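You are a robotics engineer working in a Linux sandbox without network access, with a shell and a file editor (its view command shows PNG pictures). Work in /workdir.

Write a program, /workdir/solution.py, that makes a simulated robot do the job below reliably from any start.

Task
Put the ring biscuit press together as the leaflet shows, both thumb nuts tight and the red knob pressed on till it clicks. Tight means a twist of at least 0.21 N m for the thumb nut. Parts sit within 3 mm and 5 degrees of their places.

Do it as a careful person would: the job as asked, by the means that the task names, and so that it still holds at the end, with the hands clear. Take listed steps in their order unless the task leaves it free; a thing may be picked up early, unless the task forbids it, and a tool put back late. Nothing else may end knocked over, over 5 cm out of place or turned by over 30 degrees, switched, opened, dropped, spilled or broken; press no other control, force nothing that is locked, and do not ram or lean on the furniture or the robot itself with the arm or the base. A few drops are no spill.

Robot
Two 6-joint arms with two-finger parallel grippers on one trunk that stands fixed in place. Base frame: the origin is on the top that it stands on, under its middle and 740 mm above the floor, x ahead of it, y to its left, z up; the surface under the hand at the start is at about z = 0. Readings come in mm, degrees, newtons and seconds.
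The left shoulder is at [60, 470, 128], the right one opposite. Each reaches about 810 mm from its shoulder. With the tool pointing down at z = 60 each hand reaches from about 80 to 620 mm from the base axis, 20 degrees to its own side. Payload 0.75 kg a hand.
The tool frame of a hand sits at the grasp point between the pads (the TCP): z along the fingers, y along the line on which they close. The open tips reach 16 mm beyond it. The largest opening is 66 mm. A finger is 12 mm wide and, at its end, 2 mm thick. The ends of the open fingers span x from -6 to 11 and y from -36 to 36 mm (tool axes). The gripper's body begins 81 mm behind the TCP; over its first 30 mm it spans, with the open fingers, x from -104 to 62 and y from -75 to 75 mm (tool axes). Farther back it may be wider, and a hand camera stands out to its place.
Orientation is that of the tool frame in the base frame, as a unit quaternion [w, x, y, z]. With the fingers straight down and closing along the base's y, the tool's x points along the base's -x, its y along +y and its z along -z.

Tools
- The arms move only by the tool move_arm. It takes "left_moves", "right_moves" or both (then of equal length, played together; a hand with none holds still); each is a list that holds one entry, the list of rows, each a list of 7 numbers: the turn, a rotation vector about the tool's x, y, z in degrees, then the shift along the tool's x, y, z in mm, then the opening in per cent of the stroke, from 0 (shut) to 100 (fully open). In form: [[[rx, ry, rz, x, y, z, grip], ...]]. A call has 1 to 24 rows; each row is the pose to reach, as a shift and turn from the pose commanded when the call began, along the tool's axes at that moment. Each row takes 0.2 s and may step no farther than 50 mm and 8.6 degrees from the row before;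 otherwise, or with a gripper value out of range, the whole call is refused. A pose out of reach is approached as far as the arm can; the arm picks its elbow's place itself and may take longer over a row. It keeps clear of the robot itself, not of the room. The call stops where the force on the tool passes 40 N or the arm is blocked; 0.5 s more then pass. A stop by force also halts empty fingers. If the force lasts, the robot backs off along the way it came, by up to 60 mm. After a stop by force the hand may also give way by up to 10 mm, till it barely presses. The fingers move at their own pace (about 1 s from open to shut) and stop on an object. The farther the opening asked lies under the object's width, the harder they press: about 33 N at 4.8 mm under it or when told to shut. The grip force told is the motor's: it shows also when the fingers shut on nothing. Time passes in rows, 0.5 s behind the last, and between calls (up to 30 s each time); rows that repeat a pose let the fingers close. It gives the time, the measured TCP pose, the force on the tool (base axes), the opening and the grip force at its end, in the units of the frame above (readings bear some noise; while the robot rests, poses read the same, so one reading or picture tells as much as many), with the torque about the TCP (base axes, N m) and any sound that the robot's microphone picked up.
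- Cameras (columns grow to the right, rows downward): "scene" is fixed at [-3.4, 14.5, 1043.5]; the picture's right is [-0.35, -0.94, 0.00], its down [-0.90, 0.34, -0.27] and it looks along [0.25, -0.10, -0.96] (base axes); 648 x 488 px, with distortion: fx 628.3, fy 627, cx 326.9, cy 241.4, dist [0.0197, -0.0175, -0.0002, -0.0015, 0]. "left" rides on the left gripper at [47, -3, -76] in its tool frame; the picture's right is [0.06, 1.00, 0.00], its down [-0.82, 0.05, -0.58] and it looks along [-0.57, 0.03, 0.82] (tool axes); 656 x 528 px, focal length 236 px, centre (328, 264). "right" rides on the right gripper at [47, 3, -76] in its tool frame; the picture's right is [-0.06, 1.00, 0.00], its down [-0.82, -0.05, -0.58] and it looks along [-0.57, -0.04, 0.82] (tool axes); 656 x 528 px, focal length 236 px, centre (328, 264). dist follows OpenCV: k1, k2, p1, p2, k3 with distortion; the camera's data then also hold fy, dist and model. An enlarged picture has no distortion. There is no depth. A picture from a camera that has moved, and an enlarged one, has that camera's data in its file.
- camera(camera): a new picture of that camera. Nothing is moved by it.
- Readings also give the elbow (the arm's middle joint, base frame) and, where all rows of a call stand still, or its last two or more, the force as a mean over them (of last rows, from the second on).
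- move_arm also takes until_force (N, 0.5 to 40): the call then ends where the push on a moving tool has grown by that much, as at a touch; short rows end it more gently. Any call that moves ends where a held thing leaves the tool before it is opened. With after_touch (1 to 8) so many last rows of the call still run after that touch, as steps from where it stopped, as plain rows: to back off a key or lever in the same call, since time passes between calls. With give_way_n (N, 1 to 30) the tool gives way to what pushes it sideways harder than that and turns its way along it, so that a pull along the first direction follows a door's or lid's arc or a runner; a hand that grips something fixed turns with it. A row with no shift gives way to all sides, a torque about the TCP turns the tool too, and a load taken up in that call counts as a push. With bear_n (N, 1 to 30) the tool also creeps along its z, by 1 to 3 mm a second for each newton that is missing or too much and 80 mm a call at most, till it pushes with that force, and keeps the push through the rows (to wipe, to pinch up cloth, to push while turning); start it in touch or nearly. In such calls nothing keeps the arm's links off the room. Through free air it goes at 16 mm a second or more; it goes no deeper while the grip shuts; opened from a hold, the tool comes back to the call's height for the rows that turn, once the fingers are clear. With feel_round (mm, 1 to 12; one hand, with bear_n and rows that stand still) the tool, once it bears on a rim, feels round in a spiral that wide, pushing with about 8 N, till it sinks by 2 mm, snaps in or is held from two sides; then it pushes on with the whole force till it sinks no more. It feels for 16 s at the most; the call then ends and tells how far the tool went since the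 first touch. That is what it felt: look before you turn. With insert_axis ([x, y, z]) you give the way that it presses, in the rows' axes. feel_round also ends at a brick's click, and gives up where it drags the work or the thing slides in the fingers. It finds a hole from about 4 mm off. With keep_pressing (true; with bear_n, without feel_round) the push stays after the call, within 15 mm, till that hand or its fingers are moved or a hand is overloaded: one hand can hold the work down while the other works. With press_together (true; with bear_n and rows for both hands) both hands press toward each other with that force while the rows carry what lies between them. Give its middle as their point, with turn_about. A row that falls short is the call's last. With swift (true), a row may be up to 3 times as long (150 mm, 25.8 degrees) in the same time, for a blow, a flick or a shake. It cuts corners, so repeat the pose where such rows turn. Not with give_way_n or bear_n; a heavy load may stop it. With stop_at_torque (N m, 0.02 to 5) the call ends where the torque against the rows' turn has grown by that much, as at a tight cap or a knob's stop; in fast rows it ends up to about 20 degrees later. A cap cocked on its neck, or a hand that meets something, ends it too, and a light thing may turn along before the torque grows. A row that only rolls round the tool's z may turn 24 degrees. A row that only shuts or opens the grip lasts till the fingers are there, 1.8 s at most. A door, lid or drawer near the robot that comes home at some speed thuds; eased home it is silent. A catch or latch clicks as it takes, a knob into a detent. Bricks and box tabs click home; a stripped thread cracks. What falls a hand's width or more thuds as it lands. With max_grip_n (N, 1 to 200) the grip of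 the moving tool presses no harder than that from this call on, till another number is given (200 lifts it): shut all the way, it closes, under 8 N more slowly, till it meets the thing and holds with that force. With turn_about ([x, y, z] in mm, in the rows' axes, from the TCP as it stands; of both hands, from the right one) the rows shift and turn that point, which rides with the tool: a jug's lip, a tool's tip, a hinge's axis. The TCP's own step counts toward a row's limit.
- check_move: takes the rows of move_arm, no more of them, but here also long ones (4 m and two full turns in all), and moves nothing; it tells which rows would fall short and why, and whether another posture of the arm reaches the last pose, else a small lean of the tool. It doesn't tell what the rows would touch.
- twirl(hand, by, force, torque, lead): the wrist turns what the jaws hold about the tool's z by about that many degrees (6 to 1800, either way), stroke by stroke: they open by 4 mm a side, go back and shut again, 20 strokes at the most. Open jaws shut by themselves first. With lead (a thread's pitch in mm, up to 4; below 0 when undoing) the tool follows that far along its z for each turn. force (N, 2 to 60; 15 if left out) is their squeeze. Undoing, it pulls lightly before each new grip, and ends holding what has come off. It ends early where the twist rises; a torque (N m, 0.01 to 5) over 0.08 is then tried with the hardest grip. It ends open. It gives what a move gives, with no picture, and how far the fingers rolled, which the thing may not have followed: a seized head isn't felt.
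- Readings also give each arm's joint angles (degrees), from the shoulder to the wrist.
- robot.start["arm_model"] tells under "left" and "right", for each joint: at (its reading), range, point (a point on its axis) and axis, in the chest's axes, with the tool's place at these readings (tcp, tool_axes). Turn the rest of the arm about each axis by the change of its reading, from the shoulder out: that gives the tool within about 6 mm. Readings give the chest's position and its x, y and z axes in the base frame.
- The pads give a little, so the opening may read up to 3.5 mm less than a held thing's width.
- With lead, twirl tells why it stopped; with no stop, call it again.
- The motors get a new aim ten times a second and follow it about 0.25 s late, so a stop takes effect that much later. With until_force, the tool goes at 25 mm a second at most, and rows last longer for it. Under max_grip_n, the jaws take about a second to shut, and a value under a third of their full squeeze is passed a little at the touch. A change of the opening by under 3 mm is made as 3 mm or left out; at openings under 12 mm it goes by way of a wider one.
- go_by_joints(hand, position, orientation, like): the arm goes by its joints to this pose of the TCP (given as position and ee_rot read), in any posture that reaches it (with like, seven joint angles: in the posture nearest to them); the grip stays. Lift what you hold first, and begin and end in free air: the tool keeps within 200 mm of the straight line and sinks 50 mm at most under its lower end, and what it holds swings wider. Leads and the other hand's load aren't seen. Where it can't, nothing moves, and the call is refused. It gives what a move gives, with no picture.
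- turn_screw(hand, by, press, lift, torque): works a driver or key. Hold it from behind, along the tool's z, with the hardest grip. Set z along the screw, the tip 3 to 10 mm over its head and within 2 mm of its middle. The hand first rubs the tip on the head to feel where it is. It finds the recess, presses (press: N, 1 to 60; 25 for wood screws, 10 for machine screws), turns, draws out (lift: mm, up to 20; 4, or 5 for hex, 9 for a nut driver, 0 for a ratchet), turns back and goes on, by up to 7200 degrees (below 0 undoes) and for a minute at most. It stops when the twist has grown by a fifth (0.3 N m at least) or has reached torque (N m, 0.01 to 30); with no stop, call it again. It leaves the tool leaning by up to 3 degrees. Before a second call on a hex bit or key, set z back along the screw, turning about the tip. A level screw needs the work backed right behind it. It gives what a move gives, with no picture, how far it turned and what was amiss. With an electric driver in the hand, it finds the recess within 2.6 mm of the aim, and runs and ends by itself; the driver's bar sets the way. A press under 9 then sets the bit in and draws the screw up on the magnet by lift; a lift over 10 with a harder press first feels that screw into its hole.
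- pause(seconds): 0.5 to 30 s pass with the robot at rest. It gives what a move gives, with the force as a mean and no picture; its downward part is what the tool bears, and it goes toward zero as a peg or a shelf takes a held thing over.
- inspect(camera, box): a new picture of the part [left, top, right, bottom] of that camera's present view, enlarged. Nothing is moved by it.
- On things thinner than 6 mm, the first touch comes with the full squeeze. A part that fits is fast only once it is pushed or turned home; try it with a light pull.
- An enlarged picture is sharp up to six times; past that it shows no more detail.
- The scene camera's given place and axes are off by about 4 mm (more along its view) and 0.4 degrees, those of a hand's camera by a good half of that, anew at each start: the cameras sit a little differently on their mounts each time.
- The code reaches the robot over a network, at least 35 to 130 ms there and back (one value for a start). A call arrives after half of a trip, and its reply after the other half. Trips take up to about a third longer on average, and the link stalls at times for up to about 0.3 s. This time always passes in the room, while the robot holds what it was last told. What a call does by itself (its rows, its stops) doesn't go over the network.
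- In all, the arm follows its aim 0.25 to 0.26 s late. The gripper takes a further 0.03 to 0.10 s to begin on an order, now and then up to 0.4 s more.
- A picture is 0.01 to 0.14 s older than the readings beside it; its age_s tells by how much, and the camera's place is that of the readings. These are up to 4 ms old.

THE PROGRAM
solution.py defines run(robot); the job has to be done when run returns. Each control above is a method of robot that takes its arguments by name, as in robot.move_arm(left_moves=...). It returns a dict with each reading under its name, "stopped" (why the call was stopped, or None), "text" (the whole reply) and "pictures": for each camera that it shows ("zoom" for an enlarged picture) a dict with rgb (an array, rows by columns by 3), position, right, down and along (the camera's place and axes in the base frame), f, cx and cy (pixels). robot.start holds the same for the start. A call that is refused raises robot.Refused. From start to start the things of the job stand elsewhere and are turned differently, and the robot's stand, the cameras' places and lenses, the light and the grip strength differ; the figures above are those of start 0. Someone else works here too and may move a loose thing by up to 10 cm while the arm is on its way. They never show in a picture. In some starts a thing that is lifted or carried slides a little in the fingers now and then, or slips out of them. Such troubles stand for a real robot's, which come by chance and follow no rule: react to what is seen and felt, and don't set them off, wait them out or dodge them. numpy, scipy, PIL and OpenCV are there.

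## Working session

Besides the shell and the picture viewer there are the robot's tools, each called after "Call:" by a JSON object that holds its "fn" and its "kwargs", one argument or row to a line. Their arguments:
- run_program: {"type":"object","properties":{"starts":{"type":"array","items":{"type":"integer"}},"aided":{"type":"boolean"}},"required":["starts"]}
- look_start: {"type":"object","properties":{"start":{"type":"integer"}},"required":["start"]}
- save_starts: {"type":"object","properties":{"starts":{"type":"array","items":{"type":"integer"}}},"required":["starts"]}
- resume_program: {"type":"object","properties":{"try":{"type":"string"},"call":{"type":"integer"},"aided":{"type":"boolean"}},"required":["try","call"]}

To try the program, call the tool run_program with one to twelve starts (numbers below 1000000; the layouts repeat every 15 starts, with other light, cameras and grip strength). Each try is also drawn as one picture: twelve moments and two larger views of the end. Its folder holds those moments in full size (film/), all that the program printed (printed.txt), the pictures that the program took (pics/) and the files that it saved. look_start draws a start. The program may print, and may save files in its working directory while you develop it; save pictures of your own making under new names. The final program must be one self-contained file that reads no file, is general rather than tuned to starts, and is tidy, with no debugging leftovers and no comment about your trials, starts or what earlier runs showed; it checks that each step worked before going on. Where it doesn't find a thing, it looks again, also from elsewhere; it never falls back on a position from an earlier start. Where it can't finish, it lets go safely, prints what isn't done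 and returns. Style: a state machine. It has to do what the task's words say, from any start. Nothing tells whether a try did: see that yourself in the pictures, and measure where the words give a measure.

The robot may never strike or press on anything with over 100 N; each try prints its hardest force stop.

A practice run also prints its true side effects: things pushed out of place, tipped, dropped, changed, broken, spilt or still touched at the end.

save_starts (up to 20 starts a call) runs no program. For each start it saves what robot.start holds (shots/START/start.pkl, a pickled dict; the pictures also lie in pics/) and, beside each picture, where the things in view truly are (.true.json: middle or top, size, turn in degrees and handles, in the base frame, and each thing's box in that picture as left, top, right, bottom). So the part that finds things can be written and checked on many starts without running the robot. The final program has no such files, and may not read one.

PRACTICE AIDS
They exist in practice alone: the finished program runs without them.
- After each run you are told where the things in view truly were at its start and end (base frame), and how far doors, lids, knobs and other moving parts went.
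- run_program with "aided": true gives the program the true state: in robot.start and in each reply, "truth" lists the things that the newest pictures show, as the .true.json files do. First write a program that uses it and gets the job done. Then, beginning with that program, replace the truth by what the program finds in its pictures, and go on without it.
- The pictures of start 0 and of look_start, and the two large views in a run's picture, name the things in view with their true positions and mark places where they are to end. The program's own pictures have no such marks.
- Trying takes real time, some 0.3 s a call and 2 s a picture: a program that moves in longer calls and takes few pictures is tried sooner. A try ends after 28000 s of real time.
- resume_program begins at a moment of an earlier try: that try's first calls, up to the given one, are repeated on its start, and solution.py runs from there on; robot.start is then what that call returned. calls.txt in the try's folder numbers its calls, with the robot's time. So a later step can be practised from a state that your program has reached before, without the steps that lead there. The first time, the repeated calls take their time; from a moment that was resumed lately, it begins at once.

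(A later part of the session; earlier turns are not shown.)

```bash
cd /workdir && cat src/h_plan.py
```

```text
# ---------------------------------------------------------------- what is in the way

ROOM_SIDE = 568.0
FIXTURES = [Body('post', Pose(), Shape().turned([(0, 0), (50, 0), (50, 50), (36, 50), (36, 125), (0, 125)])),
            Body('boom', Pose(about(Y, -17), 100 * Z), Shape().turned([(0, 0), (26, 0), (26, 550), (0, 550)])),
            Body('head', Pose(p=(-125, 0, 640)), Shape().turned([(0, 0), (80, 0), (80, 85), (0, 85)]))]
FIXTURES += [Body('foot', Pose(p=flat(p)), Shape().turned([(0, 0), (110, 0), (110, 28), (125, 28), (125, 90), (0, 90)]))
             for p in SHOULDERS.values()]


def arm_balls(shoulder, tools, width, held=None):
    """Centres (for each pose), radii and wanted margins of the balls that fill an arm and what it holds."""
    hand = np.vstack([finger_balls(width), palm_balls(width)] + ([] if held is None else [filling(held)]))
    joints = chain(shoulder, joints_for(shoulder, tools))[1]
    links = [joints[:, i, None] + (joints[:, i + 1, None] - joints[:, i, None]) * np.linspace(first, 1, 6)[:, None]
             for i, first in ((1, 0.45), (2, 0.2))]
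    radii = np.concatenate([hand[:, 3], [42] * 5 + [52] + [38] * 6])
    margins = np.concatenate([np.interp(hand[:, 2], [-70, 10], [8, 1.0]), [12] * 12])
    return np.concatenate([tools(hand[:, :3])] + links, 1), radii, margins


def filling(body):
    """Balls that roughly fill a body."""
    balls = []
    for solid in body.shape.solids:
        half = np.array([*np.broadcast_to(solid.size, 2), (solid.high - solid.low) / 2])
        radius = max(half.min(), 4.0)
        steps = [np.linspace(-h, h, int(2 * h / radius / 1.5) + 1 + (h > 0)) for h in np.maximum(half - radius, 0)]
        grid = np.stack(np.meshgrid(*steps), -1).reshape(-1, 3)
        if solid.round:
            grid[:, :2] *= np.minimum(1, max(half[0] - radius, 0) / (norm(grid[:, :2]) + 1e-6))[:, None]
        centres = body.pose(grid + [*solid.centre, solid.low + half[2]])
        balls.append(np.column_stack([centres, np.full(len(grid), radius)]))
    return np.vstack(balls)


class World:
    """The stand, the parts in place on it, the loose parts and the other things on the table.
    Ghosts are parts that a closer look did not bear out."""

    def __init__(self):
        self.stand, self.placed, self.loose, self.others, self.ghosts = None, {}, [], [], []

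    @property
    def press(self):
        return [self.stand, *self.placed.values()] if self.stand else []

    @property
    def bodies(self):
        return self.press + self.loose + self.others

    def distances(self, centres, skip=(), balls=None):
        """How far each point is from the table, the walls, the things and, if given, a set of balls."""
        found = np.minimum(centres[..., 2], ROOM_SIDE - np.abs(centres[..., 1]))
        for body in self.bodies + FIXTURES:
            near = norm(centres - body.middle) < body.radius + 80
            if near.any() and not any(body is other for other in skip):
                found[near] = np.minimum(found[near], body.distance(centres[near]))
        return found if balls is None else np.minimum(found, ball_distances(centres, balls))

    def slack(self, arm, tools, width, skip=(), balls=None, held=None):
        """For each pose the least clearance of the arm, as a share of the margin that is wanted."""
        centres, radii, margins = arm_balls(arm.shoulder, tools, width, held)
        return ((self.distances(centres, skip, balls) - radii) / margins).min(1)

    def ground(self, x, y):
        """The height of the table, a board or the stand's base at each place."""
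        heights = np.zeros(TABLE_HIGH[::-1] - TABLE_LOW[::-1], np.float32)
        for body in [body for body in self.others if body.kind == 'board'] + self.press[:1]:
            base = body.shape.solids[0]
            outline = body.pose(np.array([(1, 1, 0), (1, -1, 0), (-1, -1, 0), (-1, 1, 0)]) * [*base.size - 3, 0])
            cv2.fillConvexPoly(heights, np.int32(outline[:, :2] - TABLE_LOW), round(base.high + 0.5))
        if self.stand:
            cv2.circle(heights, np.int32(self.stand.pose.p[:2] - TABLE_LOW), 30, 23, 8)
        return cv2.remap(heights, np.float32(x - TABLE_LOW[0]), np.float32(y - TABLE_LOW[1]), cv2.INTER_NEAREST)

    def free_spots(self, part):
        """A few bare places on the table where a part is in nobody's way, best first."""
        spots = np.array([(x, y, 4.0) for x in range(90, 500, 15) for y in range(-400, 401, 15)])
        room = np.min([body.distance(spots) + 20 * (body.kind == 'board') for body in self.bodies + FIXTURES
                       if body is not part], 0)
        costs = np.maximum(part.radius + 45 - room, 0) / 5 + np.maximum(200 - norm(spots - self.stand.pose.p), 0) / 15
        costs += norm(spots - part.middle) / 150 + np.maximum(np.abs(spots[:, 1]) - 330, 0) / 20
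        costs[room < part.shape.high[0] + 28] = np.inf
        chosen = []
        while np.isfinite(costs.min()) and len(chosen) < 4:
            chosen.append(flat(spots[np.argmin(costs)]))
            costs[norm(spots - chosen[-1]) < 90] = np.inf
        return chosen

    def on_stand(self, body):
        """Whether a loose part lies where the press is to be built."""
        points = self.stand.pose.local(filling(body)[:, :3])
        return np.any((np.abs(points[:, 0]) < 95) & (np.abs(points[:, 1]) < 48))


def ball_distances(points, balls):
    centres, radii = balls
    squares = np.sum(points ** 2, -1)[..., None] - 2 * points @ centres.T + np.sum(centres ** 2, -1)
    return (np.sqrt(np.maximum(squares, 0)) - radii).min(-1)


def space_of(arm, tools=None):
    """The balls of an arm where it is, or at poses that it is to take, grown for safety."""
    centres, radii, _ = arm_balls(arm.shoulder, Pose.join([arm.pose if tools is None else tools]), OPEN, arm.held)
    index = np.arange(len(radii))
    wanted = np.flatnonzero((radii > 8) | (index < 8) | (index >= len(finger_balls(OPEN))) & (index % 3 == 0))
    return centres[:, wanted].reshape(-1, 3), np.tile(radii[wanted] + 10, len(centres))


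def posture_cost(arm, tools):
    """How awkward each pose is for the arm; infinite where it is out of reach."""
    q = arm.model.joints(tools, rounds=1)
    cost = (np.maximum(55 - q[..., 2], 0) / 20) ** 2 + (np.maximum(q[..., 2] - 145, 0) / 25) ** 2
    cost += (np.maximum(35 - q[..., 4], 0) / 20) ** 2 + (np.maximum(q[..., 4] - 105, 0) / 15) ** 2
    cost += (q[..., 3] / 110) ** 2 + (q[..., 5] / 150) ** 4
    return np.where(np.all((q > JOINT_LOW) & (q < JOINT_HIGH), -1), cost, np.inf)


def crowding(slack):
    return np.where(slack > 0.3, 1.5 * np.maximum(2 - slack, 0) ** 2, np.inf)


def cheapest(costs, extra, limit=np.inf, tries=40):
    """The index and total of the least cost, where extra(index) adds a part that is slow to work out."""
    best, least = None, limit
    for index in np.argsort(costs)[:tries]:
        if costs[index] >= least:
            break
        total = costs[index] + extra(index)
        if total < least:
            best, least = index, total
    return best, (np.inf if best is None else least)


# ---------------------------------------------------------------- routes

def by_joints(arm, start, end):
    first, last = joints_for(arm.shoulder, start), joints_for(arm.shoulder, end)
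    shares = np.linspace(0, 1, int(np.abs(last - first).max() / 1.5) + 2)
    return chain(arm.shoulder, first + np.outer(shares, last - first))[0]


def route(world, arm, goal):
    """A clear path to a pose: straight out of the start, by the joints, and straight into the goal."""
    start, other = arm.pose, space_of(arm.rig.other(arm))
    width = max(arm.width, arm.opening)

    def survey(tools):
        centres, radii, _ = arm_balls(arm.shoulder, tools, width, arm.held)
        return centres, world.distances(centres, balls=other) - radii

    end_centres, end_room = survey(Pose.join([start, goal]))

    def clear(path, margin=14.0):
        q = joints_for(arm.shoulder, path)
        low, high = np.minimum(JOINT_LOW, q[[0, -1]].min(0)) - 4, np.maximum(JOINT_HIGH, q[[0, -1]].max(0)) + 4
        if np.any((q < low) | (q > high)) or np.abs(np.diff(q, axis=0)).max() > 20:
            return False
        centres, room = survey(path[::2])
        wanted = (end_room[:, None] - 1.5 + 0.12 * norm(centres - end_centres[:, None])).min(0)
        return np.all(room >= np.minimum(wanted, margin))

    def exits(pose):
        """Ends of straight ways out of a pose, each with a cost; a narrow way costs more."""
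        back = unit(flat(-pose.axis) + 1e-3 * flat(arm.shoulder - pose.p))
        shifts = [40 * Z, 90 * Z, 160 * Z, -60 * pose.axis, -130 * pose.axis, 70 * back, 130 * back + 30 * Z]
        ways = [straight(pose, pose.shifted(shift)) for shift in shifts]
        return [(pose, 0)] + [(way[-1], norm(way.p[-1] - pose.p) + 400 * (not clear(way))) for way in ways
                              if np.isfinite(posture_cost(arm, way[-1])) and clear(way, 6.0)]

    pairs = sorted(((first + norm(a.p - b.p) + last, [a, b]) for (a, first), (b, last)
                    in product(exits(start), exits(goal))), key=lambda pair: pair[0])
    random = np.random.default_rng(0)
    trials = [stops for _, stops in pairs]
    for k in range(240):
        a, b = trials[random.integers(len(pairs))]
        middle = (joints_for(arm.shoulder, a) + joints_for(arm.shoulder, b)) / 2
        middle += [0, -12, 0, 0, 0, 0] + random.normal(size=6) * np.array([8, 8, 10, 15, 15, 20]) * (1 + k / 100)
        trials.append([a, chain(arm.shoulder, np.clip(middle, JOINT_LOW, JOINT_HIGH))[0], b])
    for stops in trials:
        legs = [by_joints(arm, a, b) for a, b in zip(stops, stops[1:])]
        if all(clear(leg) for leg in legs):
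            return Pose.join([straight(start, stops[0]), *legs, straight(stops[-1], goal)])
    raise Trouble('no clear way for the %s arm' % arm.side)


# ---------------------------------------------------------------- grips

APPROACH, HOVER = 50.0, 9.0


def holds_of(name):
    """Ways to hold a part: the tool's pose in the part's frame, its lean from the part's axis, and a cost."""
    kind = KINDS[name]
    for lean in np.arange(-45, 46, 7.5) if kind.plate else np.arange(-172.5, 180, 7.5):
        R = tool_rotation(0, lean)
        for rank, place in enumerate(kind.holds):
            if kind.plate:
                point = [place, 0, 4.3 + (finger_balls(0)[:8, :3] - PAD).dot(-R[2]).max()]
                yield Pose(R, point - R @ PAD), lean, (place / 14) ** 2 + (lean / 40) ** 2
            else:
                for short in (0, 3) if 50 < abs(lean) < 130 else (0,):
                    cost = 0.4 * rank + ((abs(lean) - 33) / 45) ** 2 + short / 4
                    yield Pose(R, Z * place - R @ (PAD + Z * short)), lean, cost


def spun(body):
    """The poses in which a part looks the same as it does now."""
    kind, pose = KINDS[body.kind], body.pose
    if not kind.plate:
        pose = Pose(about(Z, heading(pose.axis)) @ about(Y, angle(pose.axis, Z)), pose.p)
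    poses = [pose]
    if kind.reversible:
        poses.append(pose @ Pose().turned(about(Y, 180), body.centre))
    return Pose.join([each @ Pose(about(Z, TURNS[::12] if kind.plate else TURNS)) for each in poses])


class Goal:
    """Poses in which a part may be let go, how far above them it comes in, and how far it may fall at most."""

    def __init__(self, poses, rise, lean=(-180, 180), fall=0.0, seat=False):
        self.poses, self.lean, self.fall, self.seat = poses, lean, fall, seat
        self.heights = np.linspace(0, rise, int(rise / (5 if fall else 20)) + 2)


def seat_goal(world, step):
    name, side = step
    kind = KINDS[name]
    poses = world.stand.pose @ Pose(about(Z, TURNS[::12] if kind.plate else TURNS), (side * POST_X, 0, kind.seat))
    return Goal(poses, kind.gates[0] + HOVER, kind.lean, kind.fall, seat=True)


def table_goals(world, part):
    """Goals on the table, those first that leave the part upright."""
    sketch = sketch_of(part.kind)
    for tilt in KINDS[part.kind].rests:
        for spot in world.free_spots(part):
            R = np.concatenate([about(Z, TURNS) @ about(Y, tilt) @ about(Z, spin) for spin in (0, 180)[:1 + (tilt > 0)]])
            yield Goal(sketch.rested(Pose(R, spot - R @ part.centre), world)[0], 40.0)


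class Grip:
    """A plan: the tool's pose at the pick, the part's pose in the tool, and where the part goes."""

    def __init__(self, arm, part, pick, in_hand, goal, target, cost):
        self.arm, self.part, self.pick, self.in_hand = arm, part, pick, in_hand
        self.goal, self.target, self.cost = goal, target, cost


def gape(name, spare):
    return min(KINDS[name].width + spare, OPEN)


def way_in(tools, goal):
    """How far back along the fingers the hand comes in from outside the posts."""
    under = np.maximum(POST_TOP - tools.p[..., 2] - goal.heights[-1], 0) * goal.seat
    return np.minimum(under, 45 / (norm(flat(tools.axis)) + 0.01))


def put_costs(arm, goal, hold):
    tools = goal.poses @ hold
    tops = tools.shifted(Z * goal.heights[-1])
    passed = Pose.join([tools, tops, tops.shifted(-way_in(tools, goal)[:, None] * tools.axis)])
    return posture_cost(arm, passed).reshape(3, -1).mean(0)


def put_crowding(world, arm, part, goal, target, hold):
    """The cost of what is near the hand as it brings a part, lets go and leaves; and how far the part has to fall."""
    width, tool = gape(part.kind, 8), target @ hold
    costs = crowding(world.slack(arm, tool.shifted(np.outer(goal.heights, Z)), width, [part]))
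    totals = np.maximum.accumulate(costs[::-1])[::-1] + goal.heights / 10
    totals[goal.heights > goal.fall] = np.inf
    lowest = np.argmin(totals)
    if not goal.fall and np.isfinite(totals[lowest]):
        backs = tool.shifted(np.outer(np.linspace(15, max(way_in(tool, goal), 45), 5), -tool.axis))
        leaving = world.slack(arm, backs, width, [part])
        coming = world.slack(arm, backs.shifted(Z * goal.heights[-1]), width, [part], held=part.at(hold.inv()))
        totals[lowest] += crowding(np.minimum(leaving, coming)).max() / 2
    return totals[lowest], goal.heights[lowest]


def pick_crowding(world, arm, part, tool):
    shifts = np.vstack([np.outer([0, 15, 30, APPROACH], -tool.axis), np.outer([20, APPROACH], Z)])
    return crowding(world.slack(arm, tool.shifted(shifts), gape(part.kind, 16), [part])).max()


def plan_put(world, arm, part, goal, hold, limit=np.inf):
    """The best of a goal's poses for a part that is held in a certain way, and its cost; or None."""
    index, cost = cheapest(put_costs(arm, goal, hold),
                           lambda i: put_crowding(world, arm, part, goal, goal.poses[i], hold)[0], limit)
    return None if index is None else (goal.poses[index], cost)


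def plan_grip(world, arms, part, goal, shunned=()):
    """The best way for one of the arms to take a part and bring it to a goal, or None."""
    kind, poses, options = KINDS[part.kind], spun(part), []
    bare, palm, fingers = part.at(Pose()), palm_balls(kind.width), finger_balls(kind.width + 3)
    arms = [arm for arm in arms if norm(part.middle - arm.shoulder) < 760]
    for hold, lean, cost in holds_of(part.kind):
        if not goal.lean[0] <= lean <= goal.lean[1] or np.min(bare.distance(hold(palm[:, :3])) - palm[:, 3]) < 5 \
                or np.min(bare.distance(hold(fingers[:, :3])) - fingers[:, 3]) < 0:
            continue
        picks = poses @ hold
        picks = picks[picks.axis[:, 2] < -0.2]
        for arm in arms if len(picks) else ():
            passed = Pose.join([picks.shifted(shift) for shift in (0 * Z, -APPROACH * picks.axis, APPROACH * Z)])
            costs = cost + posture_cost(arm, passed).reshape(3, -1).mean(0) + 3 * picks.R[:, 2, 1] ** 2
            costs += max(-np.sign(arm.shoulder[1]) * part.middle[1], 0) / 40
            costs += sum(2.0 * (picks.gap(failed)[1] < 25) for failed in shunned)
            if np.isfinite(costs.min()):
                options.append((costs.min(), put_costs(arm, goal, hold).min(), arm, hold, picks, costs))
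    best = None
    for least_pick, least_put, arm, hold, picks, costs in sorted(options, key=lambda option: option[0] + option[1]):
        limit = best.cost if best else np.inf
        if least_pick + least_put >= limit:
            break
        index, cost = cheapest(costs, lambda i: pick_crowding(world, arm, part, picks[i]), limit - least_put)
        put = None if index is None else plan_put(world, arm, part, goal, hold, limit - cost)
        if put:
            best = Grip(arm, part, picks[index], hold.inv(), goal, put[0], cost + put[1])
    return best


def plan_aside(world, arms, part, goal=None, shunned=()):
    """A way to put a part down elsewhere: if a goal is given, so that it can be brought there next,
    or else stands more upright than now."""
    spare, start = None, part.pose
    for aside in table_goals(world, part):
        grip = plan_grip(world, arms, part, aside, shunned)
        if grip and goal:
            part.pose = grip.target
            onward = plan_grip(world, arms, part, goal)
            part.pose = start
            if not onward:
                spare = spare or (grip if angle(grip.target.axis, Z) < angle(start.axis, Z) - 30 else None)
                continue
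        if grip:
            return grip
    return spare


class Turning:
    """A way to turn a nut: the hand swings clockwise about the post, from a first azimuth through an arc."""
    GAPE, DRAWN_BACK = 38.0, Pose(p=-27 * Z)

    def __init__(self, arm, point, lean, first=0.0, arc=0.0):
        self.arm, self.point, self.lean, self.first, self.arc = arm, point, lean, first, arc

    def tools(self, turn, drop=0.0):
        R = tool_rotation(self.first - turn, self.lean)
        return Pose(R, self.point - np.multiply.outer(drop, Z) - R @ PAD)


def plan_turning(world, arms, nut, point):
    """A long and easy swing of a hand about a nut, with the pads at a point."""
    options, turns = [], np.arange(0, 720, 7.5)
    for arm, lean in product(arms, (0, 5, 10, 15, 19, 23, 27, 33)):
        tools = Turning(arm, point, lean).tools(turns)
        slack = world.slack(arm, tools, Turning.GAPE, [nut])
        costs = posture_cost(arm, tools) + 8 * np.maximum(1.3 - slack, 0) ** 2
        fine = (costs < 6) & np.isfinite(posture_cost(arm, tools @ Turning.DRAWN_BACK))
        fine[1:] &= np.abs(np.diff(joints_for(arm.shoulder, tools), axis=0)).max(1) < 15
        for first, steps in product(range(48), range(5, 33)):
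            swept = slice(first, first + steps + 1)
            if fine[swept].all():
                options.append((costs[swept].mean() + 0.15 * costs[swept].max() + lean / 12 + 50 / steps,
                                Turning(arm, point, lean, -turns[first], 7.5 * steps)))
    if not options:
        raise Trouble('no way to turn the nut')
    return min(options, key=lambda option: option[0])[1]


def plan_push(world, arms, knob, top):
    """An arm and a pose for pushing down on the knob with the shut fingertips."""
    turns, tilts = [part.ravel() for part in np.meshgrid(TURNS, np.arange(0, 46, 5.0))]
    R = tool_rotation(turns, tilts)
    tools, options = Pose(R, top - R @ TIP), []
    for arm in arms:
        costs = np.maximum(posture_cost(arm, tools.shifted(25 * Z)), posture_cost(arm, tools)) + (tilts / 25) ** 2
        index, cost = cheapest(costs + norm(arm.pose.p - top) / 300,
                               lambda i: crowding(world.slack(arm, tools[i:i + 1], 0, [knob]))[0])
        if index is not None:
            options.append((cost, arm, tools[index]))
    if not options:
        raise Trouble('no way to push on the knob')
    return min(options, key=lambda option: option[0])[1:]


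def plan_look(world, arm, point, distance, cost_of, balls):
    """A pose from which the hand's camera sees a point beside the fingers; cost_of rates the lines of sight."""
    sight = about(Y, -13) @ Z
    turns, tilts, spans = [part.ravel() for part in np.meshgrid(TURNS, np.arange(-15, 76, 10.0), [1, 1.25])]
    R = tool_rotation(turns, tilts)
    tools = Pose(R, point - apply(R, arm.mount.p + np.outer(spans * distance, sight)))
    costs = posture_cost(arm, tools) + cost_of(R @ sight) + 2 * (spans - 1) + norm(tools.p - arm.pose.p) / 600

    def near(i):
        return crowding(world.slack(arm, tools[i:i + 1], OPEN, balls=balls) / 2.5)[0] \
            + 20 * (world.distances(tools[i](PAD[None]))[0] < 35)

    index, _ = cheapest(costs, near, tries=200)
    if index is None:
        raise Trouble('no place to look from')
    return tools[index]
```

```bash
cd /workdir && cat src/y_dev.py src/z_run.py build.sh exp/trace.py lg.sh sub.py; cat exp/ck.py; sed -n 1,200p exp/mock.py
```

```text
# ---------------------------------------------------------------- DEV ONLY
import pickle, time, os, sys, traceback, functools, base64, zlib
np.set_printoptions(precision=2, suppress=True, linewidth=200)
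DEV = dict(n=0, calls=0, clock=0.0, t0=time.time(), truth=None, state='')
NAMES = {'press stand': 'stand', 'catch dish': 'dish', 'wide yoke': 'yoke', 'die cup': 'cup', 'ring die': 'die', 'dough barrel': 'barrel', 'plunger': 'plunger',
         'spacer sleeve': 'sleeve', 'narrow bridge': 'bridge', 'thumb nut': 'nut', 'palm knob': 'knob', 'draining board': 'board', 'peg board': 'board', 'press leaflet': 'leaflet'}
def log(*a):
    with open('log.txt', 'a') as f: print('[%d %.0fs %.0f]' % (DEV['calls'], DEV['clock'], time.time() - DEV['t0']), *a, file=f)
_call = Rig.call
def call(self, name, **kw):
    r = _call(self, name, **kw); DEV['calls'] += 1
    if 'clock' in r: DEV['clock'] = r['clock']
    if r.get('truth'): DEV['truth'] = r['truth']
    if name != 'inspect':
        with open('moves.txt', 'a') as f: print(DEV['calls'], DEV['state'], {k: v for k, v in kw.items() if 'moves' not in k}, [len(v[0]) for k, v in kw.items() if 'moves' in k], r['text'].replace('\n', ' | '), file=f)
        if r['stopped']: log('STOPPED', r['stopped'])
        for k in r:
            if 'sound' in k or 'heard' in k:
                if r[k]: log('SOUND', k, r[k])
    return r
Rig.call = call
_send = Arm.send
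def send(self, commands, *a, **kw):
    q0, s0, t0 = self.q.copy(), joints_for(self.shoulder, self.sent), DEV['clock']
    s = _send(self, commands, *a, **kw)
    with open('ctl.pkl', 'ab') as f: pickle.dump(dict(side=self.side, q0=q0, s0=s0, rows=joints_for(self.shoulder, commands), q=self.q.copy(), F=self.force, T=self.torque, t0=t0, t=DEV['clock'], stopped=s, held=self.held and self.held.kind, state=DEV['state'], kw=kw, lag=self.lag.copy()), f)
    return s
Arm.send = send
_follow = Arm.follow
def follow(self, rows, *a, **kw):
    s = _follow(self, rows, *a, **kw); T = rows[-1]
    log('   move', self.side[0], len(rows), 'to', T(PAD), 'err', self.pose(PAD) - T(PAD), rotvec(self.pose.R @ T.R.T), 'F', self.force, 'w %.1f' % self.width)
    return s
Arm.follow = follow
_snap = Rig.snap
def snap(self, arm, *a, **kw):
    DEV['truth'] = None
    v = _snap(self, arm, *a, **kw); DEV['n'] += 1; v.tag = DEV['n']; v.who = arm.side if arm else 'scene'
    T = DEV['truth']; T = T['things'] if isinstance(T, dict) else T or []
    for t in T: DEV.setdefault('known', {}).setdefault(NAMES.get(t['name']), []).append((DEV['calls'], t))
    return v
Rig.snap = snap
def overlay(view, bodies, others):
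    im = (255 * (view.rgb[:, :, ::-1] / 255.) ** 0.75).astype(np.uint8).copy()
    for u in view.outline(bodies, others, step=7)[1]: cv2.circle(im, (int(u[0] * 16), int(u[1] * 16)), 14, (255, 0, 255), -1, cv2.LINE_AA, 4)
    return im
def bare(v):
    return dict(jpg=cv2.imencode('.jpg', v.rgb, [cv2.IMWRITE_JPEG_QUALITY, 98, cv2.IMWRITE_JPEG_SAMPLING_FACTOR, cv2.IMWRITE_JPEG_SAMPLING_FACTOR_444])[1], valid=cv2.imencode('.png', v.valid)[1], R=v.camera.R, p=v.camera.p, f=v.f, c=v.centre, screens=[(s.pose.R, s.pose.p, s.shape.hull.points) if isinstance(s, Body) else (s.centres, s.radii) for s in v.screens if not any(s is b for b in FIXTURES)], tag=v.tag, who=v.who)
_locate = locate
def locate(views, bodies, others=(), *a, **kw):
    f = _locate(views, bodies, others, *a, **kw)
    if not views or not hasattr(views[0], 'tag') or DEV.get('quiet'): return f
    moved = [b.moved(f.motion) for b in bodies]; c = f.pivot if f.pivot is not None else bodies[0].middle
    name = 'f%03d_%s_%s' % (views[0].tag, DEV['state'], bodies[0].kind)
    log('  fit', name, [v.who for v in views], 'score %.2f n %d' % (f.score, f.count), 'shift', f.motion(c) - c, 'turn', rotvec(f.motion.R), 'sd', None if f.doubt is None else np.sqrt(np.diag(f.doubt)))
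    T = [t for n, t in DEV.get('known', {}).get(bodies[0].kind, []) if n > DEV['calls'] - len(views) - 1]
    if T and bodies[0].kind != 'stand':
        t = min(T, key=lambda t: norm(t['centre'] - moved[0].middle)); log('      truth', t['centre'], 'tilt', t['tilt'], 'yaw', t['yaw'], 'mine-truth', moved[0].middle - t['centre'], 'tilt %.1f' % angle(moved[0].pose.axis, Z))
    cv2.imwrite(name + '.jpg', np.hstack([cv2.resize(overlay(v, moved, others), (int(v.rgb.shape[1] * 528 / v.rgb.shape[0]), 528)) for v in views]))
    pk = lambda B: [(b.kind, b.pose.R, b.pose.p) for b in B if b.kind in SHAPES]
    pickle.dump(dict(views=[bare(v) for v in views], bodies=pk(bodies), others=pk(others), a=a, kw=kw, motion=(f.motion.R, f.motion.p), score=f.score), open(name + '.pkl', 'wb'))
    return f
_learn = ArmModel.learn
def learn(self, q, fit):
    T = fit.motion.inv() @ self.true(q)
    with open('model.pkl', 'ab') as f: pickle.dump((self.shoulder, q, T.R, T.p, fit.pivot, fit.doubt), f)
    _learn(self, q, fit)
ArmModel.learn = learn
def truth_body(t):
    k = NAMES[t['name']]; b = Body(k, Pose()); R = about(Z, t['yaw'] + (90 if k == 'leaflet' else 0))
    if k in ('stand', 'board', 'leaflet'): return b.at(Pose(R, [*t['centre'][:2], 0]))
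    return b.at(Pose(R, np.array(t['centre']) - R @ b.centre))
class Saver(pickle.Pickler):
    def persistent_id(self, o):
        if o is DEV.get('robot'): return ('robot',)
        if isinstance(o, type) and o.__name__ in globals() and globals()[o.__name__] is o and o.__name__ != 'Rotation': return ('class', o.__name__)
        if isinstance(o, (Shape, Hull)):
            for k, s in SHAPES.items():
                if o is s: return ('shape', k)
class Loader(pickle.Unpickler):
    def persistent_load(self, i): return DEV['robot'] if i[0] == 'robot' else globals()[i[1]] if i[0] == 'class' else SHAPES[i[1]]
def describe(b):
    return '%s %s tilt %.0f' % (b.kind, b.middle.round(), angle(b.pose.axis, Z))
def against_truth(world):
    out = []
    for b in world.bodies:
        T = [t for n, t in DEV.get('known', {}).get(b.kind, [])]
        t = min(T, key=lambda t: norm(t['centre'] - b.middle), default=None)
        out.append(describe(b) + ('' if t is None or b.kind not in KINDS else ' (e%.0f t%.0f)' % (norm(t['centre'] - b.middle), t.get('tilt', 0))))
    log('  world:', '; '.join(out))
_take_stock = Job.take_stock
def take_stock(self, views):
    _take_stock(self, views); against_truth(self.world)
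    for v in views:
        if not hasattr(v, 'tag'): continue
        im = v.rgb[:, :, ::-1].copy()
        for b in self.world.bodies:
            for u in v.outline([b], [o for o in self.world.bodies if o is not b], 4)[1]: cv2.circle(im, (int(u[0]), int(u[1])), 1 + im.shape[1] // 1000, (255, 0, 255), -1)
        cv2.imwrite('stock_%03d_%s.jpg' % (v.tag, v.who), im)
        pickle.dump(bare(v), open('stock_%03d_%s.pkl' % (v.tag, v.who), 'wb'))
Job.take_stock = take_stock
def quietly(fn):
    def w(*a, **kw):
        DEV['quiet'] = DEV.get('quiet', 0) + 1
        try: return fn(*a, **kw)
        finally: DEV['quiet'] -= 1
    return w
_find, _weigh = quietly(find), weigh
def find(views, kind, *a, **kw):
    f = _find(views, kind, *a, **kw)
    log('  find', kind, None if f is None else '%s q %.2f g %.1f %s' % (describe(f.body), f.quality, f.gain, getattr(f.view, 'who', '')))
    return f
def weigh(views, body, *a, **kw):
    f = (_weigh if len(views) == 1 else quietly(_weigh))(views, body, *a, **kw)
    if not DEV.get('quiet'): log('  weigh', describe(f.body), 'q %.2f g %.1f' % (f.quality, f.gain))
    return f
def traced(name):
    fn = getattr(Job, name)
    @functools.wraps(fn)
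    def w(self, *a):
        DEV['state'] = name; log('STATE', name, self.step)
        if name in CHECKPOINTS:
            with open('ck_%03d_%s.pkl' % (DEV['calls'], name), 'wb') as f: Saver(f).dump(self)
        try: r = fn(self, *a)
        except Trouble as e: log('TROUBLE', name, e); raise
        except Exception: log('FAULT', traceback.format_exc()); raise
        if name == 'choose' and r == self.reach:
            g = self.grip; put = g.target @ g.in_hand.inv()
            log('  plan', describe(g.part), g.arm.side, 'seat' if g.goal.seat else 'ASIDE tilt %.0f' % angle(g.target.axis, Z), 'cost %.1f' % g.cost, 'pad', g.in_hand.local(PAD), 'lean %.0f' % angle(g.in_hand.axis, -Z), 'pick q', joints_for(g.arm.shoulder, g.pick).round(), 'put q', joints_for(g.arm.shoulder, put).round(), 'at', g.target.p)
        if name in ('align', 'check_hold') and self.arm.held: log('  in hand: pad', self.arm.held.pose.local(PAD), 'axis', self.arm.held.pose.axis)
        if name in ('verify',) and self.step in self.world.placed: b = self.world.placed[self.step]; log('  placed', self.world.stand.pose.local(b.pose.p), 'tilt %.1f' % angle(b.pose.axis, Z))
        if name == 'reach_nut': t = self.turning; log('  turning', t.arm.side, 'lean', t.lean, 'first', t.first, 'arc', t.arc)
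        if name in ('spin', 'tighten'): log('  turned', self.turned[self.step], 'twist %.2f' % self.twist(), np.array(self.twists))
        return r
    setattr(Job, name, w)
_pass_gate = Job.pass_gate
def pass_gate(self, gate, offset):
    r = _pass_gate(self, gate, offset); log('  gate', gate, 'offset', offset, 'height %.1f' % self.height(), r); return r
Job.pass_gate = pass_gate
def run(robot):
    Job(robot).run()
#!/bin/bash
# ./build.sh            -> final solution.py ; ./build.sh dev [extra files] -> with logging
cd /workdir
if [ "$1" = dev ]; then shift; cat src/[a-x]_*.py src/y_dev.py "$@" exp/trace.py > solution.py
else cat src/[a-x]_*.py src/z_run.py > solution.py; fi
python -m py_compile solution.py
CHECKPOINTS = ('choose', 'carry', 'reach_nut', 'press_knob', 'tighten', 'recover', 'survey', 'align')
for _n in 'rise survey search choose tick_off reach inspect_part grasp lift check_hold carry set_aside put_down align insert verify reach_nut spin tighten check_nut press_knob recover finish'.split(): traced(_n)
def run(robot):
    DEV['robot'] = robot
    try:
        if 'RESUME' in globals():
            job = Loader(open(RESUME, 'rb')).load(); DEV['calls'] = int(os.path.basename(RESUME).split('_')[1])
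            job.rise = getattr(job, globals().get('RESUME_AT') or os.path.basename(RESUME)[:-4].split('_', 2)[2])
        else: job = Job(robot)
        job.run()
    except Exception:
        log(traceback.format_exc()); print(traceback.format_exc()[-600:])
    log('END cpu %.0f' % time.process_time())
#!/bin/bash
# compact log: ./lg.sh file-or-run-prefix [extra regex to drop]
f=$1; [ -f "$f" ] || f=$(ls runs/$1*/log.txt)
grep -h -v -E "    move [lr]|STATE (reach |grasp|check_hold|carry|lift|inspect_part|verify|choose|insert|tick_off|spin|align)|${2:-XXXX}" $f | sed -E 's/ sd \[.*//; s/ +/ /g; s/\[ /[/g; s/ \]/]/g; s/^\[([0-9]+) [0-9]+s ([0-9]+)\]/\1 \2/; s/([0-9])\.([] ])/\1\2/g' | cut -c1-${W:-190}
def sub(f,a,b,n=1):
    f='/workdir/'+f; s=open(f).read(); assert a in s,(f,a); open(f,'w').write(s.replace(a,b) if n==0 else s.replace(a,b,n))
def between(f,a,b,new):
    f='/workdir/'+f; s=open(f).read(); i=s.index(a); j=s.index(b,i+1) if b else len(s); open(f,'w').write(s[:i]+new+s[j:])
import sys,os,types,time,glob,pickle
os.makedirs('/tmp/ck',exist_ok=True); os.chdir('/tmp/ck')
mod=types.ModuleType('sol'); sys.modules['sol']=mod; G=mod.__dict__
exec(compile(open('/workdir/solution.py').read(),'/workdir/solution.py','exec'),G)
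globals().update({k:v for k,v in G.items() if not k.startswith('__')})
DEV['robot']=None
def load(run,name): return Loader(open(sorted(glob.glob('/workdir/runs/%s/ck_%s*.pkl'%(run,name)))[0],'rb')).load()
def worst(world,arm,tool,width,skip=(),held=None,balls=None):
    c,r,m=arm_balls(arm.shoulder,Pose.join([tool]),width,held); s=((world.distances(c,skip,balls)-r)/m)[0]; i=np.argmin(s)
    b=min([b for b in world.bodies+FIXTURES if not any(b is o for o in skip)],key=lambda b:b.distance(c[0,i]))
    return 'slack %.2f room %.1f ball %s r%.0f at %s near %s %.1f'%(s[i],s[i]*m[i],tool.local(c[0,i]).round(),r[i],c[0,i].round(),b.kind,b.distance(c[0,i])-r[i])
# kinematic dry run with faked vision: python exp/mock.py LAYOUT...
import sys,os,pickle,json,time,glob,types
D='/tmp/mock%s'%os.environ.get('MOCKD','')
os.makedirs(D,exist_ok=True); os.chdir(D)
for f in glob.glob('*'): os.remove(f)
mod=types.ModuleType('sol'); sys.modules['sol']=mod; G=mod.__dict__
exec(compile(open('/workdir/solution.py').read(),'/workdir/solution.py','exec'),G)
globals().update({k:G[k] for k in('np','Pose','rot','rotvec','Rotation','quaternion_matrix','camera_pose','KINDS','Fit','norm','joints_for','SHOULDERS','Body','Z','DEV','Job')})
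class Mock:
    class Refused(Exception): pass
    def __init__(s,n):
        s.start=pickle.load(open(f'/workdir/shots/{n}/start.pkl','rb'))
        s.t=0; s.pics=0; s.n=n
        if os.path.exists(f'/workdir/worlds/{n}.pkl'): s.B=[Body(k,Pose(R,p)) for k,R,p in pickle.load(open(f'/workdir/worlds/{n}.pkl','rb'))]
        else:
            T=[]
            for c in('scene','left','right'):
                for t in json.load(open(f'/workdir/shots/{n}/pics/000_{c}.true.json'))['things']:
                    if t['name'] in G['NAMES'] and not any(t['centre']==u['centre'] for u in T): T.append(t)
            s.B=[G['truth_body'](t) for t in T]
        s.P={h:Pose(quaternion_matrix(s.start[h+'_ee_rot']),s.start[h+'_position']) for h in('left','right')}; s.w={h:66. for h in s.P}
        s.M={h:s.P[h].inv()@camera_pose(s.start['pictures'][h]) for h in s.P}
    def reply(s):
        r=dict(stopped=None,text='',clock=s.t); job=DEV['job']
        for h,P in s.P.items():
            q=Rotation.from_matrix(P.R).as_quat(); r.update({h+'_position':list(P.p),h+'_ee_rot':[q[3],*q[:3]],h+'_grip_width':s.w[h],h+'_force':[0,0,0],h+'_joint angles':[0]*7,h+'_ft_torque':[0,0,0.3*(DEV['state']=='tighten')]})
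        if DEV['state']=='press_knob': r['heard']='snap'
        return r
    def move_arm(s,left_moves=None,right_moves=None,swift=False,**kw):
        for h,m in(('left',left_moves),('right',right_moves)):
            if not m: continue
            rows=m[0]; assert 1<=len(rows)<=24; last=Pose(); k=3 if swift else 1
            for r in rows:
                T=Pose(rot(r[:3]),r[3:6]); d,a=last.gap(T); last=T
                assert d<=50*k and a<=8.6*k,(d,a)
            s.P[h]=s.P[h]@last; w=rows[-1][6]*0.66; job=DEV['job']
            s.w[h]=w if w>0 else 27 if DEV['state'] in('spin','tighten') else KINDS[job.grip.part.kind].width
            s.t+=0.2*len(rows)+0.6
        return s.reply()
    def go_by_joints(s,**kw): G['log']('GO_BY_JOINTS'); return s.reply()
    def inspect(s,camera,box):
        p=dict(s.start['pictures'][camera]); s.pics+=1
        if camera!='scene':
            C=s.P[camera]@s.M[camera]; p.update(position=C.p,right=C.R[:,0],down=C.R[:,1],along=C.R[:,2])
        return dict(pictures=dict(zoom=p))
fake=lambda views,bodies,*a,**k:Fit(Pose(),0.8,300,np.eye(6)*0.1,bodies[0].middle)
G['locate']=G['refine']=fake; G['Arm'].PLAY=np.full(6,1e-3)
G['weigh']=lambda views,body,*a,**k:types.SimpleNamespace(body=body,quality=0.9,gain=3)
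G['CHECKPOINTS']=('choose',)
def find_stand(self,views):
    self.world.stand=self.world.stand or [b for b in m.B if b.kind=='stand'][0]; return True
def take_stock(self,views):
    if not self.world.others:
        self.world.loose=[b for b in m.B if b.kind in KINDS]; self.world.others=[b for b in m.B if b.kind in('board','leaflet')]; G['against_truth'](self.world)
Job.find_stand=find_stand; Job.take_stock=take_stock
_init=Job.__init__
def init(self,r): DEV['job']=self; _init(self,r)
Job.__init__=init
if os.environ.get('MOCKX'): exec(open(os.environ['MOCKX']).read(),G)
for n in sys.argv[1:]:
    m=Mock(int(n)); t=time.process_time(); DEV.update(calls=0); G['log']('START',n); G['run'](m); print('start',n,'sim %.0f pics %d calls %d cpu %.0f'%(m.t,m.pics,DEV['calls'],time.process_time()-t),'done',len(DEV['job'].done),flush=True)
```

```bash
cd /workdir && ls runs | tail -12 && ls runs/021_start32 | head -120 | tr '\n' ' ' && grep -h "fit f.*check_hold\|fit f.*align_[^s]\|fit f.*align_sl" runs/02[01]_start*/log.txt | awk '{print $5,$6,$7,$8,$9,$10,$11}' | sed -E 's/f[0-9]+_//' | sort | awk '{k=$1; s=""; for(i=1;i<=NF;i++) if($i=="score") s=$(i+1); a[k]=a[k]" "s} END{for(k in a) print k, a[k]}' | sort
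```

```text
018_start25
018_start26
018_start28
019_start7
020_start12
020_start14
020_start7
020_start8
021_start30
021_start31
021_start32
021_start33
calls.txt ck_002_survey.pkl ck_021_choose.pkl ck_031_carry.pkl ck_034_align.pkl ck_044_choose.pkl ck_053_carry.pkl ck_058_align.pkl ck_073_choose.pkl ck_082_carry.pkl ck_088_align.pkl ck_098_choose.pkl ck_108_carry.pkl ck_113_align.pkl ck_124_choose.pkl ck_133_carry.pkl ck_136_align.pkl ck_138_carry.pkl ck_141_align.pkl ck_150_recover.pkl ck_151_survey.pkl ck_170_choose.pkl ck_179_carry.pkl ck_181_align.pkl ck_188_align.pkl ck_196_align.pkl ck_205_align.pkl ck_212_align.pkl ck_219_recover.pkl ck_220_carry.pkl ck_227_choose.pkl ck_237_carry.pkl ck_240_align.pkl ck_248_align.pkl ck_258_align.pkl ck_265_align.pkl ck_272_align.pkl ck_278_recover.pkl ck_279_carry.pkl ck_285_choose.pkl ck_294_carry.pkl ck_295_align.pkl ck_301_align.pkl ck_308_align.pkl ck_316_align.pkl ck_325_align.pkl ck_331_recover.pkl ck_332_carry.pkl ck_338_choose.pkl ck_347_carry.pkl ck_349_align.pkl ck_356_align.pkl ck_367_align.pkl ck_378_align.pkl ck_386_align.pkl ck_398_recover.pkl ck_399_carry.pkl ck_405_choose.pkl ck_414_carry.pkl ck_415_align.pkl ck_422_align.pkl ck_432_align.pkl ck_449_align.pkl ck_457_align.pkl ck_467_recover.pkl ck_468_carry.pkl ck_474_choose.pkl ck_483_carry.pkl ck_485_align.pkl ck_494_align.pkl ck_502_align.pkl ck_511_align.pkl ck_519_align.pkl ck_529_recover.pkl ck_530_carry.pkl ctl.pkl f002_survey_stand.jpg f002_survey_stand.pkl f003_survey_stand.jpg f003_survey_stand.pkl f005_inspect_part_dish.jpg f005_inspect_part_dish.pkl f006_check_hold_dish.jpg f006_check_hold_dish.pkl f007_align_dish.jpg f007_align_dish.pkl f007_align_stand.jpg f007_align_stand.pkl f008_align_stand.jpg f008_align_stand.pkl f009_verify_dish.jpg f009_verify_dish.pkl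 f009_verify_stand.jpg f009_verify_stand.pkl f010_verify_stand.jpg f010_verify_stand.pkl f012_inspect_part_yoke.jpg f012_inspect_part_yoke.pkl f013_check_hold_yoke.jpg f013_check_hold_yoke.pkl f014_align_stand.jpg f014_align_stand.pkl f014_align_yoke.jpg f014_align_yoke.pkl f015_align_stand.jpg f015_align_stand.pkl f016_verify_stand.jpg f016_verify_stand.pkl f016_verify_yoke.jpg f016_verify_yoke.pkl f017_verify_stand.jpg f017_verify_stand.pkl f019_inspect_part_cup.jpg f019_inspect_part_cup.pkl f020_check_hold_cup.jpg f020_check_hold_cup.pkl f021_align_cup.jpg f021_align_cup.pkl f021_align_stand.jpg f021_align_stand.pkl align_barrel  0.65 0.67 0.67 0.68 0.68 0.69 0.70 0.71 0.71 0.71 0.72 0.72 0.72 0.72 0.72 0.73 0.73 0.73 0.74 0.74 0.74 0.75 0.75 0.75 0.75 0.75 0.75 0.76 0.77 0.79 0.30 0.39 0.47 0.47 0.63 0.65 0.69 0.69 0.74 0.74 0.75 0.76
align_bridge  0.71 0.76 0.78 0.74 0.74 0.75 0.77 0.86
align_cup  0.63 0.68 0.70 0.70 0.71 0.72 0.73 0.74
align_die  0.63 0.64 0.67 0.69 0.70 0.72 0.73
align_dish  0.79 0.80 0.82 0.82 0.82 0.84 0.84 0.85
align_knob  0.61 0.62 0.63 0.65 0.71
align_nut  0.66 0.69 0.71 0.74 0.75 0.79 0.80 0.81 0.82 0.83 0.83 0.86
align_plunger  0.67 0.69 0.70 0.71 0.72 0.77
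align_sleeve  0.62 0.65 0.65 0.66 0.68 0.72 0.73 0.73 0.74 0.75 0.76 0.78 0.78 0.80 0.87 0.89
align_yoke  0.52 0.53 0.53 0.59 0.59 0.60 0.62 0.62 0.64 0.64 0.64 0.67 0.69 0.74
check_hold_barrel  0.68 0.69 0.73 0.75 0.75 0.82 0.36 0.42 0.72 0.76 0.76 0.79 0.79 0.79
check_hold_bridge  0.76 0.78 0.80 0.81 0.82 0.87 0.86
check_hold_cup  0.57 0.58 0.59 0.61 0.70 0.72 0.73 0.74 0.74 0.74
check_hold_die  0.58 0.59 0.61 0.63 0.63 0.64 0.64
check_hold_dish  0.70 0.75 0.75 0.75 0.77 0.78 0.80 0.82
check_hold_knob  0.46 0.47 0.47 0.47 0.57 0.63 0.70
check_hold_nut  0.48 0.48 0.52 0.52 0.52 0.53 0.54 0.55 0.55 0.56 0.56 0.56 0.57 0.59 0.61 0.62
check_hold_plunger  0.69 0.73 0.74 0.76 0.77 0.78 0.79
check_hold_sleeve  0.77 0.79 0.80 0.80 0.82 0.82 0.82 0.83 0.84 0.84 0.85 0.98
check_hold_yoke  0.69 0.70 0.71 0.72 0.72 0.73 0.75 0.79 0.85
```

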